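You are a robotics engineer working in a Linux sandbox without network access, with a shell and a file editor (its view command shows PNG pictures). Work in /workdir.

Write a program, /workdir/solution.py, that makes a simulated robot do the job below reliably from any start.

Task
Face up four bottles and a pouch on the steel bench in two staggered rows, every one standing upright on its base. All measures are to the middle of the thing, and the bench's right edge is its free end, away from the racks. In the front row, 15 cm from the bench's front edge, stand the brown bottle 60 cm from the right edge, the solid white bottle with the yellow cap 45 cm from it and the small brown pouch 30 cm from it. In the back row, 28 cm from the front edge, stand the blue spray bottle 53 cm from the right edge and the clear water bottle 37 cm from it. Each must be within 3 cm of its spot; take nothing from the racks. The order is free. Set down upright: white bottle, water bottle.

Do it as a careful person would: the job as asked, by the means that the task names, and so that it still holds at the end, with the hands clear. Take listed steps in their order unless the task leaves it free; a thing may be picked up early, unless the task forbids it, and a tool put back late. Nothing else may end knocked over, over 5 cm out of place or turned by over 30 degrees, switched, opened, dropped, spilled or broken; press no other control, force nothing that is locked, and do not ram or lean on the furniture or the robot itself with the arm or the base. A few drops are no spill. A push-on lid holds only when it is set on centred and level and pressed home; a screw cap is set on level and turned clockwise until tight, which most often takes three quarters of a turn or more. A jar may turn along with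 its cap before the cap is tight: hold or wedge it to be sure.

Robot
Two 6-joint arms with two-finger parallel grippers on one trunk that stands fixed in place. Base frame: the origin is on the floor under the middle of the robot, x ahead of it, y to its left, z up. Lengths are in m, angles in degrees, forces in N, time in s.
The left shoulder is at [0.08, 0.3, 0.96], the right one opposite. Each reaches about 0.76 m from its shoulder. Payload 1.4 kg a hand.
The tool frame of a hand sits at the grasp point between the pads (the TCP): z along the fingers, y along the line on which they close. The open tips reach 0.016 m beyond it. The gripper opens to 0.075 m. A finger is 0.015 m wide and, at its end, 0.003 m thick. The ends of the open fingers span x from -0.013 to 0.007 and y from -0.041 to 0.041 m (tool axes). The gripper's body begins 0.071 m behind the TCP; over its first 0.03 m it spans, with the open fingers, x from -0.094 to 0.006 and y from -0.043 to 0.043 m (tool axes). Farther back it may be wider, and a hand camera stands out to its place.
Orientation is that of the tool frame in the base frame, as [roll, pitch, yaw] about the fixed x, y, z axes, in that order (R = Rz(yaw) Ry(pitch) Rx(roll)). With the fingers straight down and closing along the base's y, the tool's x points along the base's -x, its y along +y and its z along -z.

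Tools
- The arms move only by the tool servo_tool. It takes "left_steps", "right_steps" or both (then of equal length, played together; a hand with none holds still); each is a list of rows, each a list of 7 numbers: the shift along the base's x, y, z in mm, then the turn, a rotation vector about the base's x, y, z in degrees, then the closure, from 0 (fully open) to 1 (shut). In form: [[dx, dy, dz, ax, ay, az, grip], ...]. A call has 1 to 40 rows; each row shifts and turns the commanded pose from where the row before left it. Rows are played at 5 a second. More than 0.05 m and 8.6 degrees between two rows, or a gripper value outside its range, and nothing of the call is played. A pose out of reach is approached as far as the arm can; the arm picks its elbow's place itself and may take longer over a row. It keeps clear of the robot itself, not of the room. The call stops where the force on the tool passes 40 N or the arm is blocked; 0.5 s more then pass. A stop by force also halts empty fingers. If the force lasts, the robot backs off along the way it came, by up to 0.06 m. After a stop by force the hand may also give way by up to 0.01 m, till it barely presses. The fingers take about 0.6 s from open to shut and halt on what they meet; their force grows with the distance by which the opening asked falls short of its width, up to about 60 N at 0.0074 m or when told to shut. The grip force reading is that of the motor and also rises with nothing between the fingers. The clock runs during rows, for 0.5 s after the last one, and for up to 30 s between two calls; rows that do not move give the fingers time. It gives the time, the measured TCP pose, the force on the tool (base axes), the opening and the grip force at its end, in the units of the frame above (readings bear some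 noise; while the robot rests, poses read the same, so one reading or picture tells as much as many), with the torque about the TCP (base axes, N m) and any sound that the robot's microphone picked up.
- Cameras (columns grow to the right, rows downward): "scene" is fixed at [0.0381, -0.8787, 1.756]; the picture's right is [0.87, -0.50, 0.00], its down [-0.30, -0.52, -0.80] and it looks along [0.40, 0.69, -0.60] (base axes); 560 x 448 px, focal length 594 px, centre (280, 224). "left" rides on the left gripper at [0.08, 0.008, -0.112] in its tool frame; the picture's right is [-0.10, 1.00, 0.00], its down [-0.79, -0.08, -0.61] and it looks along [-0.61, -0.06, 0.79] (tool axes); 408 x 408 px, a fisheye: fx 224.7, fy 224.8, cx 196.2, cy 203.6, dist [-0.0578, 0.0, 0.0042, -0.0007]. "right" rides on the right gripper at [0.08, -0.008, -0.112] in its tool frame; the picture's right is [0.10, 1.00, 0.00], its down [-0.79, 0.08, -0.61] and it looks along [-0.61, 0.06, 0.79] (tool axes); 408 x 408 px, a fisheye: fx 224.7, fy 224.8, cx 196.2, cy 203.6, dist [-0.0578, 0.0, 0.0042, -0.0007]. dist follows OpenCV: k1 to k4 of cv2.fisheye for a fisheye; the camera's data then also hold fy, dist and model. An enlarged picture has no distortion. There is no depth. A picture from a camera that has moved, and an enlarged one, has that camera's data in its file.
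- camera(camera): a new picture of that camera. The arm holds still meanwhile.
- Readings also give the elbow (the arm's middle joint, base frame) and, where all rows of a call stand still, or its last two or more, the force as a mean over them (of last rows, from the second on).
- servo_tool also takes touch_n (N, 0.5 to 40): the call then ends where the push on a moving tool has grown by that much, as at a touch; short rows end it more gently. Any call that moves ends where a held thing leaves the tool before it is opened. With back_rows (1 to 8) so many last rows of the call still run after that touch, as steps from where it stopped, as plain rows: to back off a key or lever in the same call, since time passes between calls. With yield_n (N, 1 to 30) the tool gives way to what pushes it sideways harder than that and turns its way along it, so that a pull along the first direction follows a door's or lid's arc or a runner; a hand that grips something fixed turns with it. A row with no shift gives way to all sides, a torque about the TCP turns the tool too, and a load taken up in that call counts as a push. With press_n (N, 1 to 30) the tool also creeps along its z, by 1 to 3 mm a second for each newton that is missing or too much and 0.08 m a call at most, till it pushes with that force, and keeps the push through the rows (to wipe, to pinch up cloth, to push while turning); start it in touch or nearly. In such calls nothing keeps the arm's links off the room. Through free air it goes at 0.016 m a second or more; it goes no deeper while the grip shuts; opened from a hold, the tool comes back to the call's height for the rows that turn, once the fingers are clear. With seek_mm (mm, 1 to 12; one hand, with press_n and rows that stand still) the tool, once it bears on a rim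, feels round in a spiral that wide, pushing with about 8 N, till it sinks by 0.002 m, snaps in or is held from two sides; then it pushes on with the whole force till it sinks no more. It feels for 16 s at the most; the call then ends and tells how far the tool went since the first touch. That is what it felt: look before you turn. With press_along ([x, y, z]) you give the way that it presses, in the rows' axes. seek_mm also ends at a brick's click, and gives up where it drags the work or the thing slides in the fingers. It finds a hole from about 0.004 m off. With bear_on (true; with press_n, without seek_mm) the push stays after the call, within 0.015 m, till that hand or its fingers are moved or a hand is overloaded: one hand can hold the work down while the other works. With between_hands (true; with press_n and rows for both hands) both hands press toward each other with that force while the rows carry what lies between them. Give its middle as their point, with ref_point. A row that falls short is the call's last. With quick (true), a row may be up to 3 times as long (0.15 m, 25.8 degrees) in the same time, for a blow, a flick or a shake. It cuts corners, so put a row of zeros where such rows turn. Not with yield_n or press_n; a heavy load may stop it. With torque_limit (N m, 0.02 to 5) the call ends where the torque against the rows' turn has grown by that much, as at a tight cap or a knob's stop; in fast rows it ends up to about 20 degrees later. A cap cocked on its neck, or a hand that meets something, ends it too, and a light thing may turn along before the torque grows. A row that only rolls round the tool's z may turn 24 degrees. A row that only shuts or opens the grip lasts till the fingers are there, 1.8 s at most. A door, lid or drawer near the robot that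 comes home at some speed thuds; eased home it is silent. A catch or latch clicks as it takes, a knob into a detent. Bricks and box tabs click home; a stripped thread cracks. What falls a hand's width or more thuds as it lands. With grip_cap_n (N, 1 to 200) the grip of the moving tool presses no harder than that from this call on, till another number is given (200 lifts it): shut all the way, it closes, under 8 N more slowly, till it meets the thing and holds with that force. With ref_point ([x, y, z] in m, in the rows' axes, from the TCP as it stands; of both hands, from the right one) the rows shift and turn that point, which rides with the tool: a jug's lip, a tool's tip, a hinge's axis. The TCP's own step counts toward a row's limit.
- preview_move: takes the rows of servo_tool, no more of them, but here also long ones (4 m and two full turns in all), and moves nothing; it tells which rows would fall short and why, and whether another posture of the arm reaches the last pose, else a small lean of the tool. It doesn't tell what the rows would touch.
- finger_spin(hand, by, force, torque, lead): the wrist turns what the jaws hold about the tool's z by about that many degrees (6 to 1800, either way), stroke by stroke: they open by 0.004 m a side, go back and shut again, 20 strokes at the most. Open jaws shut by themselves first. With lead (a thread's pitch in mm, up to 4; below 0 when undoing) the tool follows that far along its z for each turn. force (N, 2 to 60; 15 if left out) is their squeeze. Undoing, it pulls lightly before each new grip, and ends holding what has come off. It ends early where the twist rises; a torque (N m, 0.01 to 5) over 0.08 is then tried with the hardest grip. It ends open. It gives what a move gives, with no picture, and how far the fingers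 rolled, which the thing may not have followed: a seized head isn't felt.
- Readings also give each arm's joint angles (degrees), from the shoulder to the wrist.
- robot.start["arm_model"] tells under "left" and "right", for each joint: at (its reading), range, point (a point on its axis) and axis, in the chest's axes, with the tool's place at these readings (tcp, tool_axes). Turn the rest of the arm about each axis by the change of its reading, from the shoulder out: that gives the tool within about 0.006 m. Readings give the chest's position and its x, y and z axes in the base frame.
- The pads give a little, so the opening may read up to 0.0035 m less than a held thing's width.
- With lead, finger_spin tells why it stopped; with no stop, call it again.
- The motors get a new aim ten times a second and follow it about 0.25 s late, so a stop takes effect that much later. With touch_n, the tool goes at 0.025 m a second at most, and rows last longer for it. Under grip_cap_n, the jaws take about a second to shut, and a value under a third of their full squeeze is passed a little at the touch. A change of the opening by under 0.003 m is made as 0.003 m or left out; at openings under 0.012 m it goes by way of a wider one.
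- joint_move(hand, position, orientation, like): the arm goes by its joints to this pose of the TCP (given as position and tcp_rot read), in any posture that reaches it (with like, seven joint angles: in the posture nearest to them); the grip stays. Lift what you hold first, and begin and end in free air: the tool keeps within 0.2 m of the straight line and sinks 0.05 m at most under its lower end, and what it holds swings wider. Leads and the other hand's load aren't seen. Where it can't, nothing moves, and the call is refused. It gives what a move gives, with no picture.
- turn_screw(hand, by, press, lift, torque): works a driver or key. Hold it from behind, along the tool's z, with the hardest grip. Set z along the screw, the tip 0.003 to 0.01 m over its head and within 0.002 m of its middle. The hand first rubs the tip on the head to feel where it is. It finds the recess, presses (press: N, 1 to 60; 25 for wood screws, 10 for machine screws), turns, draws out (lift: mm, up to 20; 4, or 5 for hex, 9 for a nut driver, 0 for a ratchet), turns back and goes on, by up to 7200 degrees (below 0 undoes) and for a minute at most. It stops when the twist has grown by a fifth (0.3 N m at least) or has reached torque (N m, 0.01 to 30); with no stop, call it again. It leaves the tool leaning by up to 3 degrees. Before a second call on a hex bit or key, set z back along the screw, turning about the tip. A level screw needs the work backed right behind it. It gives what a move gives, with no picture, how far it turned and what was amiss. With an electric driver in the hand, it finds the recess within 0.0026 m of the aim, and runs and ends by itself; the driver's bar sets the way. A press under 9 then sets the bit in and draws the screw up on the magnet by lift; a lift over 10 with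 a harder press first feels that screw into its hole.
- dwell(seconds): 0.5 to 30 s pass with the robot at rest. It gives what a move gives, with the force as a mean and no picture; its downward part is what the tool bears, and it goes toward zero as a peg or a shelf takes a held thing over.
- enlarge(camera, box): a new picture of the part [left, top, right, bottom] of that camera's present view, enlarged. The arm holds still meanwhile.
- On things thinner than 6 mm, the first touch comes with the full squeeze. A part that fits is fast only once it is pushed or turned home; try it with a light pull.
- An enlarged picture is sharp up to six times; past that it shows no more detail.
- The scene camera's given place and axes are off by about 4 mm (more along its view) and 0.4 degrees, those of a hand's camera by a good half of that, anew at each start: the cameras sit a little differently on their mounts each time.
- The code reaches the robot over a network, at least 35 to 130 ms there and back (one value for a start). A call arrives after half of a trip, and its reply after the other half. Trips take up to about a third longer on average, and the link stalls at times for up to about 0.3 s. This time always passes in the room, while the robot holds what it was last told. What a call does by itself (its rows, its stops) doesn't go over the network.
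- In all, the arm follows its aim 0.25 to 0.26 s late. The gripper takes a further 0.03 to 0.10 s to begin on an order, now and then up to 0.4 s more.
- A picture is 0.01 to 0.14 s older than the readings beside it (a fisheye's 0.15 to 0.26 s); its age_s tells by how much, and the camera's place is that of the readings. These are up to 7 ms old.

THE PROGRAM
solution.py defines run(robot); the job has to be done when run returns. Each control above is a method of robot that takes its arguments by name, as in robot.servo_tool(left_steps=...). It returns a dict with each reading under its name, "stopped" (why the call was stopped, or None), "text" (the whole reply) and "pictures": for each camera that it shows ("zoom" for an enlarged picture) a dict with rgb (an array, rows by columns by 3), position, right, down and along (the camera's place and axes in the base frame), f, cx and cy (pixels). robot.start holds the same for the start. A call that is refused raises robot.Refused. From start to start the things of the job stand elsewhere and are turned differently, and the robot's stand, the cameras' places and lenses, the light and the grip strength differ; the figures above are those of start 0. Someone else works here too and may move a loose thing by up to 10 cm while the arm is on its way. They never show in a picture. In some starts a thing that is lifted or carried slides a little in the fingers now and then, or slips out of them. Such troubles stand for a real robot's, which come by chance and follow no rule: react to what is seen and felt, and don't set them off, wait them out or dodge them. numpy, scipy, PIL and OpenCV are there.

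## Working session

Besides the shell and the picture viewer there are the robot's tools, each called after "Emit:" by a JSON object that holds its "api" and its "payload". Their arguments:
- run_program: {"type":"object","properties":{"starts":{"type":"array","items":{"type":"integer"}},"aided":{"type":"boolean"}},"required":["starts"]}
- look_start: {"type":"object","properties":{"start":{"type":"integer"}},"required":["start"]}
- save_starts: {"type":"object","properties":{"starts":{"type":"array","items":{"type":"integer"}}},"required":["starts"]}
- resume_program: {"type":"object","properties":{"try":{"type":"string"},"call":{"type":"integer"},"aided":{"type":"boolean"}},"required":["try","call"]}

Start 0 reads:
clock: 0.0
left_position: [0.3072, 0.3008, 0.8854]
left_tcp_rot: [179.7, 0.4, 179.7]
left_force: [0.0, -0.1, -0.4]
left_torque: [0.01, -0.01, -0.01]
left_finger_gap: 0.075
left_grip_force: 0.0
left_joint angles: [0.0, 7.8, 0.0, 118.2, 53.6, 90.3, -0.2]
left_elbow: [0.1161, 0.3, 1.222]
right_position: [0.3081, -0.2978, 0.8847]
right_tcp_rot: [179.7, 0.6, -179.4]
right_force: [-0.2, 0.3, -0.6]
right_torque: [-0.01, -0.01, 0.03]
right_finger_gap: 0.075
right_grip_force: 0.2
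right_joint angles: [0.3, 7.9, 0.0, 118.3, 53.2, 89.7, -0.3]
right_elbow: [0.1161, -0.2999, 1.2209]
chest position: [0.0, 0.0001, 0.96]
chest axes: [[1.0, 0.0, 0.0], [0.0, 1.0, 0.0], [0.0, 0.0, 1.0]]
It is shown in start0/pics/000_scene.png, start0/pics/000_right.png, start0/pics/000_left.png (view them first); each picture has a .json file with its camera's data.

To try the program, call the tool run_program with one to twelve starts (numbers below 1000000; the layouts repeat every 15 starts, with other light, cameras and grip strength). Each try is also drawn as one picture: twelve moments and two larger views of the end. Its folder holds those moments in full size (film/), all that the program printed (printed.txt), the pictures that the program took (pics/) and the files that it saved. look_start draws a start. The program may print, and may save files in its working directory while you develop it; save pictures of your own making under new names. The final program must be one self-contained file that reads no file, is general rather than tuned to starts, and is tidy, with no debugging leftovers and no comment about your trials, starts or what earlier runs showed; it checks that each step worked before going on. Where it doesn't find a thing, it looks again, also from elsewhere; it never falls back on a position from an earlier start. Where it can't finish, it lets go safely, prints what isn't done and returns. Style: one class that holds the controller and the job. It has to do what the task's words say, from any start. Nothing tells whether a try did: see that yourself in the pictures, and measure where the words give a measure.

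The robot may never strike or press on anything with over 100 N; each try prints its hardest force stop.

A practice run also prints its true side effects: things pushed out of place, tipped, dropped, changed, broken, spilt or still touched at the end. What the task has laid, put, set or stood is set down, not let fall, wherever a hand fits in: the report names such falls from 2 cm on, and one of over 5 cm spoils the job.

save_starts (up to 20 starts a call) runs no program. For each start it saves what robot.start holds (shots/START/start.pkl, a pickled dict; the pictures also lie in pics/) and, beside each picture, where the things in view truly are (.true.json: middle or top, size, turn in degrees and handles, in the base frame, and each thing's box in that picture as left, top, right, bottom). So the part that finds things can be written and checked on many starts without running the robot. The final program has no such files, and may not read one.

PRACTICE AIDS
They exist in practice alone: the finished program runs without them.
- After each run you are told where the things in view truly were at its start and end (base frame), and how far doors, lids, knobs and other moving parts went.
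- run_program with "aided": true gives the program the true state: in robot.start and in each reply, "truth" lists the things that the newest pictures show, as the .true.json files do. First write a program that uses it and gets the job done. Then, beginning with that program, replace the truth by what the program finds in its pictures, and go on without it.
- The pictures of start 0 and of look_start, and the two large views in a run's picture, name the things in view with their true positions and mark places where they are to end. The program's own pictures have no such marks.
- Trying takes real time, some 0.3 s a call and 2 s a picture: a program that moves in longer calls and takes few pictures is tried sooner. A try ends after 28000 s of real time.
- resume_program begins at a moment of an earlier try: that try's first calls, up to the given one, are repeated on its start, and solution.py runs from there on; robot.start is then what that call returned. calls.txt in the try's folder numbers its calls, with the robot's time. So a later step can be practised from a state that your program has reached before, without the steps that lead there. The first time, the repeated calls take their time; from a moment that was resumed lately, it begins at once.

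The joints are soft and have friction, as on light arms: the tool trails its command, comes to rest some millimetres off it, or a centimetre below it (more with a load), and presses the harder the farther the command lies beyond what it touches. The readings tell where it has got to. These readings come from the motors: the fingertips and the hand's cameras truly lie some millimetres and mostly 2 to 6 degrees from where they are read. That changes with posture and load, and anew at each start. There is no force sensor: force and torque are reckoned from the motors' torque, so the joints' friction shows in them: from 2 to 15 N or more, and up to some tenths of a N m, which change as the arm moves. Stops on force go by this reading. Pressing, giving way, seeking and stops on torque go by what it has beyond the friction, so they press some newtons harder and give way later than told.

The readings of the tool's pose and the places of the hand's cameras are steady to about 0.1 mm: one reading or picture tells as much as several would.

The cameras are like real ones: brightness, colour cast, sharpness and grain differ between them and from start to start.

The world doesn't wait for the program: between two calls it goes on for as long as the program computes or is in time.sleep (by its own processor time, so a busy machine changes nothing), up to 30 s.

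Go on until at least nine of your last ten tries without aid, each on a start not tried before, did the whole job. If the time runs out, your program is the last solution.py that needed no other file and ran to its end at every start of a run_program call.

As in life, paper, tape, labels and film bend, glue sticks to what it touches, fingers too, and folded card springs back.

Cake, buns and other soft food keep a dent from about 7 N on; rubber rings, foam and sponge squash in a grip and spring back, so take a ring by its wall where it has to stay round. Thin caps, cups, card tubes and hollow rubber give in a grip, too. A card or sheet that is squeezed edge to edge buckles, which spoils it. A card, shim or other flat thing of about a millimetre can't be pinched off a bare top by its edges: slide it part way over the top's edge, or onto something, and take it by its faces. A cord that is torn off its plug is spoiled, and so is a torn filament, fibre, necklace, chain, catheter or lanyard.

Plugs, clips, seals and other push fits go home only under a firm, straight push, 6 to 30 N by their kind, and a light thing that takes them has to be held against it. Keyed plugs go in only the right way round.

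```bash
cd /workdir; ls -laR . | head -50; cat start0/pics/*.json; nproc; free -g; python3 -V; pip list 2>/dev/null
```

```text
.:
total 16
drwxr-xr-x  4 agent agent 4096 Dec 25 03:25 .
drwxr-xr-x 22 root  root  4096 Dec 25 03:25 ..
drwxr-xr-x  2 agent agent 4096 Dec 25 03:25 pics
drwxr-xr-x  3 agent agent 4096 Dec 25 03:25 start0

./pics:
total 8
drwxr-xr-x 2 agent agent 4096 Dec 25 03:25 .
drwxr-xr-x 4 agent agent 4096 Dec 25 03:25 ..

./start0:
total 12
drwxr-xr-x 3 agent agent 4096 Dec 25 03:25 .
drwxr-xr-x 4 agent agent 4096 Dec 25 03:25 ..
drwxr-xr-x 2 agent agent 4096 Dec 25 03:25 pics

./start0/pics:
total 916
drwxr-xr-x 2 agent agent   4096 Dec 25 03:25 .
drwxr-xr-x 3 agent agent   4096 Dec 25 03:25 ..
-rw-r--r-- 1 agent agent    273 Jan  1  1970 000_left.json
-rw-r--r-- 1 agent agent 248759 Jan  1  1970 000_left.png
-rw-r--r-- 1 agent agent    273 Jan  1  1970 000_right.json
-rw-r--r-- 1 agent agent 249312 Jan  1  1970 000_right.png
-rw-r--r-- 1 agent agent    196 Jan  1  1970 000_scene.json
-rw-r--r-- 1 agent agent 415021 Jan  1  1970 000_scene.png
{"position": [0.2277, 0.3083, 0.9971], "right": [0.1033, 0.9947, 0.0063], "down": [0.7827, -0.0851, 0.6165], "along": [0.6137, -0.0587, -0.7874], "f": 224.7, "cx": 196.2, "cy": 203.6, "fy": 224.8, "dist": [-0.0578, 0.0, 0.0042, -0.0007], "model": "fisheye", "age_s": 0.192}{"position": [0.2283, -0.3065, 0.9962], "right": [-0.1068, 0.9942, 0.0053], "down": [0.7801, 0.0804, 0.6206], "along": [0.6166, 0.0704, -0.7841], "f": 224.7, "cx": 196.2, "cy": 203.6, "fy": 224.8, "dist": [-0.0578, 0.0, 0.0042, -0.0007], "model": "fisheye", "age_s": 0.256}{"position": [0.0381, -0.8787, 1.756], "right": [0.8682, -0.4963, 0.0], "down": [-0.2984, -0.522, -0.7991], "along": [0.3965, 0.6937, -0.6012], "f": 594.5, "cx": 280.0, "cy": 224.0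, "age_s": 0.03}2
               total        used        free      shared  buff/cache   available
Mem:               3           0           3           0           0           3
Swap:              0           0           0
Python 3.13.15
```

View /workdir/start0/pics/000_scene.png

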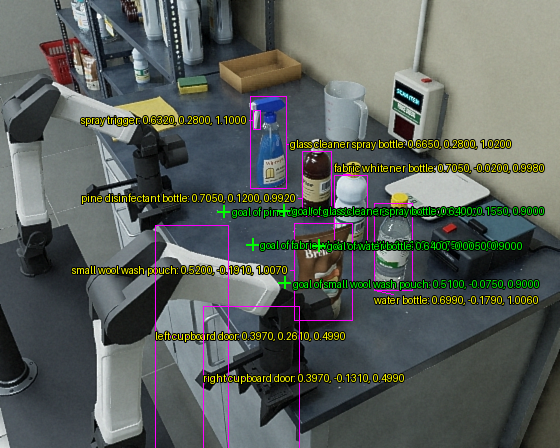

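View /workdir/start0/pics/000_right.png

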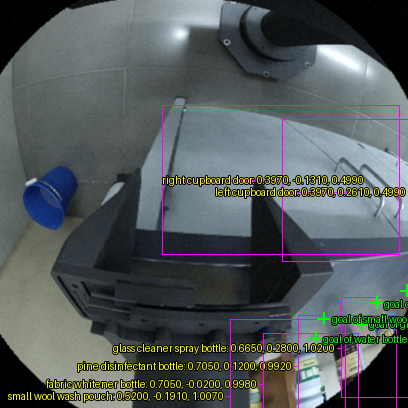

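View /workdir/start0/pics/000_left.png

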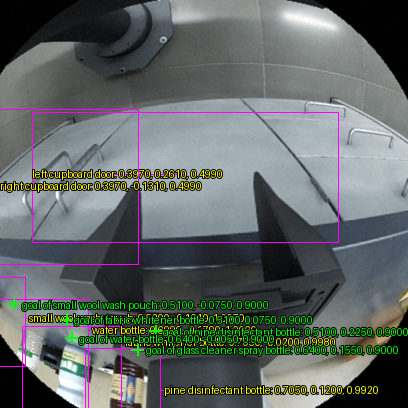

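Emit:
{"api": "save_starts", "payload": {"starts": [0,1,2,3,4,5,6,7,8,9,10,11,12,13,14,15,16,17,18,19]}}

```text
shots/0: start.pkl, pics/000_scene.true.json, pics/000_right.true.json, pics/000_left.true.json
shots/1: start.pkl, pics/000_scene.true.json, pics/000_right.true.json, pics/000_left.true.json
shots/2: start.pkl, pics/000_scene.true.json, pics/000_right.true.json, pics/000_left.true.json
shots/3: start.pkl, pics/000_scene.true.json, pics/000_right.true.json, pics/000_left.true.json
shots/4: start.pkl, pics/000_scene.true.json, pics/000_right.true.json, pics/000_left.true.json
shots/5: start.pkl, pics/000_scene.true.json, pics/000_right.true.json, pics/000_left.true.json
shots/6: start.pkl, pics/000_scene.true.json, pics/000_right.true.json, pics/000_left.true.json
shots/7: start.pkl, pics/000_scene.true.json, pics/000_right.true.json, pics/000_left.true.json
shots/8: start.pkl, pics/000_scene.true.json, pics/000_right.true.json, pics/000_left.true.json
shots/9: start.pkl, pics/000_scene.true.json, pics/000_right.true.json, pics/000_left.true.json
shots/10: start.pkl, pics/000_scene.true.json, pics/000_right.true.json, pics/000_left.true.json
shots/11: start.pkl, pics/000_scene.true.json, pics/000_right.true.json, pics/000_left.true.json
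shots/12: start.pkl, pics/000_scene.true.json, pics/000_right.true.json, pics/000_left.true.json
shots/13: start.pkl, pics/000_scene.true.json, pics/000_right.true.json, pics/000_left.true.json
shots/14: start.pkl, pics/000_scene.true.json, pics/000_right.true.json, pics/000_left.true.json
shots/15: start.pkl, pics/000_scene.true.json, pics/000_right.true.json, pics/000_left.true.json
shots/16: start.pkl, pics/000_scene.true.json, pics/000_right.true.json, pics/000_left.true.json
shots/17: start.pkl, pics/000_scene.true.json, pics/000_right.true.json, pics/000_left.true.json
shots/18: start.pkl, pics/000_scene.true.json, pics/000_right.true.json, pics/000_left.true.json
shots/19: start.pkl, pics/000_scene.true.json, pics/000_right.true.json, pics/000_left.true.json
```

```bash
cd /workdir; ls -R shots | head -40; python3 -c "
import numpy, scipy, cv2, PIL; print(numpy.__version__, scipy.__version__, cv2.__version__, PIL.__version__)"; python3 -c "import sklearn" ; python3 -c "import torch"; python3 -c "import matplotlib"; which gcc g++
```

```text
shots:
0
1
10
11
12
13
14
15
16
17
18
19
2
3
4
5
6
7
8
9

shots/0:
pics
start.pkl

shots/0/pics:
000_left.json
000_left.png
000_left.true.json
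000_right.json
000_right.png
000_right.true.json
000_scene.json
000_scene.png
000_scene.true.json

shots/1:
pics
start.pkl
2.3.5 1.16.1 4.12.0 12.3.0Traceback (most recent call last):
  File "<string>", line 1, in <module>
    import sklearn
ModuleNotFoundError: No module named 'sklearn'
Traceback (most recent call last):
  File "<string>", line 1, in <module>
    import torch
ModuleNotFoundError: No module named 'torch'
Traceback (most recent call last):
  File "<string>", line 1, in <module>
    import matplotlib
ModuleNotFoundError: No module named 'matplotlib'
which: no gcc in (/usr/local/sbin:/usr/local/bin:/usr/sbin:/usr/bin:/sbin:/bin)
which: no g++ in (/usr/local/sbin:/usr/local/bin:/usr/sbin:/usr/bin:/sbin:/bin)
```

```bash
cd /workdir; cat shots/0/pics/000_scene.true.json; echo; python3 -c "
import pickle
d=pickle.load(open('shots/0/start.pkl','rb'))
for k,v in d.items():
    if k=='pictures':
        for c,p in v.items():
            print(c,{a:(b if a!='rgb' else b.shape) for a,b in p.items()})
    else: print(k,repr(v))
"
python3 -c "
from PIL import Image
for j in range(3):
    W=Image.new('RGB',(560*3,448*2))
    for i in range(6):
        s=j*6+i
        W.paste(Image.open(f'shots/{s}/pics/000_scene.png'),((i%3)*560,(i//3)*448))
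    W.save(f'pics/m{j}.png')
"
```

```text
{"time_s": 0.0, "things": [{"name": "pine disinfectant bottle", "centre": [0.705, 0.12, 0.992], "size": [0.068, 0.068, 0.185], "yaw": -90.0, "tilt": 0, "foot_top_z": [0.9, 1.085], "box": [302, 151, 331, 216]}, {"name": "bench front strip", "top": [0.49, 0.315, 0.9], "size": [1.36, 0.26], "yaw": -90.0}, {"name": "fabric whitener bottle", "centre": [0.705, -0.02, 0.998], "size": [0.068, 0.068, 0.197], "yaw": -90.0, "tilt": 0, "foot_top_z": [0.9, 1.097], "box": [334, 175, 367, 247]}, {"name": "glass cleaner spray bottle", "centre": [0.665, 0.28, 1.02], "size": [0.095, 0.052, 0.241], "yaw": 0.0, "tilt": 0, "foot_top_z": [0.9, 1.141], "box": [250, 96, 286, 188]}, {"name": "stock bench", "top": [0.879, 0.315, 0.9], "size": [1.36, 0.487], "yaw": -90.0}, {"name": "water bottle", "centre": [0.699, -0.179, 1.006], "size": [0.064, 0.064, 0.213], "yaw": -86.0, "tilt": 0, "foot_top_z": [0.9, 1.113], "box": [374, 203, 412, 290]}, {"name": "small wool wash pouch", "centre": [0.52, -0.191, 1.007], "size": [0.113, 0.062, 0.215], "yaw": 0.0, "tilt": 0, "foot_top_z": [0.9, 1.115], "box": [294, 223, 352, 320]}, {"name": "spray trigger", "centre": [0.632, 0.28, 1.1], "handles": [[0.625, 0.28, 1.092]], "moves": "turns", "axis": [0.0, -1.0, 0.0], "pivot": [0.638, 0.28, 1.119], "now": -0.0, "shut_open": [0.0, 20.0], "box": [253, 110, 260, 129]}, {"name": "left cupboard door", "centre": [0.397, 0.261, 0.499], "handles": [[0.353, 0.105, 0.7]], "moves": "turns", "axis": [0.0, 0.0, -1.0], "pivot": [0.387, 0.455, 0.5], "now": 0.0, "shut_open": [0.0, 100.0], "box": [155, 225, 228, 448]}, {"name": "right cupboard door", "centre": [0.397, -0.131, 0.499], "handles": [[0.353, 0.025, 0.7]], "moves": "turns", "axis": [0.0, 0.0, 1.0], "pivot": [0.387, -0.324, 0.5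], "now": 0.0, "shut_open": [0.0, 100.0], "box": [203, 306, 299, 448]}]}
stopped None
text 'clock: 0.0\nleft_position: [0.3072, 0.3008, 0.8854]\nleft_tcp_rot: [179.7, 0.4, 179.7]\nleft_force: [0.0, -0.1, -0.4]\nleft_torque: [0.01, -0.01, -0.01]\nleft_finger_gap: 0.075\nleft_grip_force: 0.0\nleft_joint angles: [0.0, 7.8, 0.0, 118.2, 53.6, 90.3, -0.2]\nleft_elbow: [0.1161, 0.3, 1.222]\nright_position: [0.3081, -0.2978, 0.8847]\nright_tcp_rot: [179.7, 0.6, -179.4]\nright_force: [-0.2, 0.3, -0.6]\nright_torque: [-0.01, -0.01, 0.03]\nright_finger_gap: 0.075\nright_grip_force: 0.2\nright_joint angles: [0.3, 7.9, 0.0, 118.3, 53.2, 89.7, -0.3]\nright_elbow: [0.1161, -0.2999, 1.2209]\nchest position: [0.0, 0.0001, 0.96]\nchest axes: [[1.0, 0.0, 0.0], [0.0, 1.0, 0.0], [0.0, 0.0, 1.0]]'
clock 0.0
left_position [0.3072, 0.3008, 0.8854]
left_tcp_rot [179.7, 0.4, 179.7]
left_force [0.0, -0.1, -0.4]
left_torque [0.01, -0.01, -0.01]
left_finger_gap 0.075
left_grip_force 0.0
left_joint angles [0.0, 7.8, 0.0, 118.2, 53.6, 90.3, -0.2]
left_elbow [0.1161, 0.3, 1.222]
right_position [0.3081, -0.2978, 0.8847]
right_tcp_rot [179.7, 0.6, -179.4]
right_force [-0.2, 0.3, -0.6]
right_torque [-0.01, -0.01, 0.03]
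right_finger_gap 0.075
right_grip_force 0.2
right_joint angles [0.3, 7.9, 0.0, 118.3, 53.2, 89.7, -0.3]
right_elbow [0.1161, -0.2999, 1.2209]
chest position [0.0, 0.0001, 0.96]
chest axes [[1.0, 0.0, 0.0], [0.0, 1.0, 0.0], [0.0, 0.0, 1.0]]
scene {'position': array([ 0.0381, -0.8787,  1.756 ]), 'right': array([ 0.8682, -0.4963,  0.    ]), 'down': array([-0.2984, -0.522 , -0.7991]), 'along': array([ 0.3965,  0.6937, -0.6012]), 'f': 594.5, 'cx': 280.0, 'cy': 224.0, 'age_s': 0.03, 'rgb': (448, 560, 3)}
right {'position': array([ 0.2283, -0.3065,  0.9962]), 'right': array([-0.1068,  0.9942,  0.0053]), 'down': array([0.7801, 0.0804, 0.6206]), 'along': array([ 0.6166,  0.0704, -0.7841]), 'f': 224.7, 'cx': 196.2, 'cy': 203.6, 'fy': 224.8, 'dist': array([-0.0578,  0.    ,  0.0042, -0.0007]), 'model': 'fisheye', 'age_s': 0.256, 'rgb': (408, 408, 3)}
left {'position': array([0.2277, 0.3083, 0.9971]), 'right': array([0.1033, 0.9947, 0.0063]), 'down': array([ 0.7827, -0.0851,  0.6165]), 'along': array([ 0.6137, -0.0587, -0.7874]), 'f': 224.7, 'cx': 196.2, 'cy': 203.6, 'fy': 224.8, 'dist': array([-0.0578,  0.    ,  0.0042, -0.0007]), 'model': 'fisheye', 'age_s': 0.192, 'rgb': (408, 408, 3)}
arm_model {'left': {'at': [0.05, 7.83, 0.0, 118.16, 53.62, 90.29, -0.21], 'range': [[-148.0, 173.0], [-88.0, 118.0], [0.0, 0.0], [2.0, 175.0], [-88.0, 88.0], [2.0, 178.0], [-118.0, 118.0]], 'point': [[0.06, 0.3, -0.0409], [0.08, 0.3, 0.0], [0.08, 0.3, 0.0], [0.116, 0.2999, 0.2615], [0.3495, 0.2997, 0.1661], [0.3895, 0.2997, 0.0924], [0.3502, 0.3, 0.0568]], 'axis': [[0.0, 0.0, -1.0], [0.0008, 1.0, 0.0], [0.0, 0.0, 0.0], [0.0008, 1.0, 0.0], [0.0008, 1.0, 0.0], [1.0, -0.0008, 0.0067], [-0.0067, -0.0051, 1.0]], 'slides': [False, False, False, False, False, False, False], 'tcp': [0.3071, 0.3008, -0.0745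], 'tool_axes': [[-1.0, 0.0045, -0.0067], [0.0044, 1.0, 0.0052], [0.0067, 0.0051, -1.0]]}, 'right': {'at': [0.33, 7.89, 0.0, 118.26, 53.23, 89.65, -0.28], 'range': [[-148.0, 173.0], [-88.0, 118.0], [0.0, 0.0], [2.0, 175.0], [-88.0, 88.0], [2.0, 178.0], [-118.0, 118.0]], 'point': [[0.06, -0.3, -0.0409], [0.08, -0.2999, 0.0], [0.08, -0.2999, 0.0], [0.1163, -0.2997, 0.2615], [0.3495, -0.2983, 0.1654], [0.3898, -0.2981, 0.0918], [0.3506, -0.2981, 0.0561]], 'axis': [[0.0, 0.0, 1.0], [-0.0057, 1.0, 0.0], [0.0, 0.0, 0.0], [-0.0057, 1.0, 0.0], [-0.0057, 1.0, 0.0], [-0.9999, -0.0057, -0.0107], [0.0107, 0.0061, -0.9999]], 'slides': [False, False, False, False, False, False, False], 'tcp': [0.308, -0.2978, -0.0753], 'tool_axes': [[-0.9999, -0.0106, -0.0108], [-0.0106, 0.9999, 0.006], [0.0107, 0.0061, -0.9999]]}}
```

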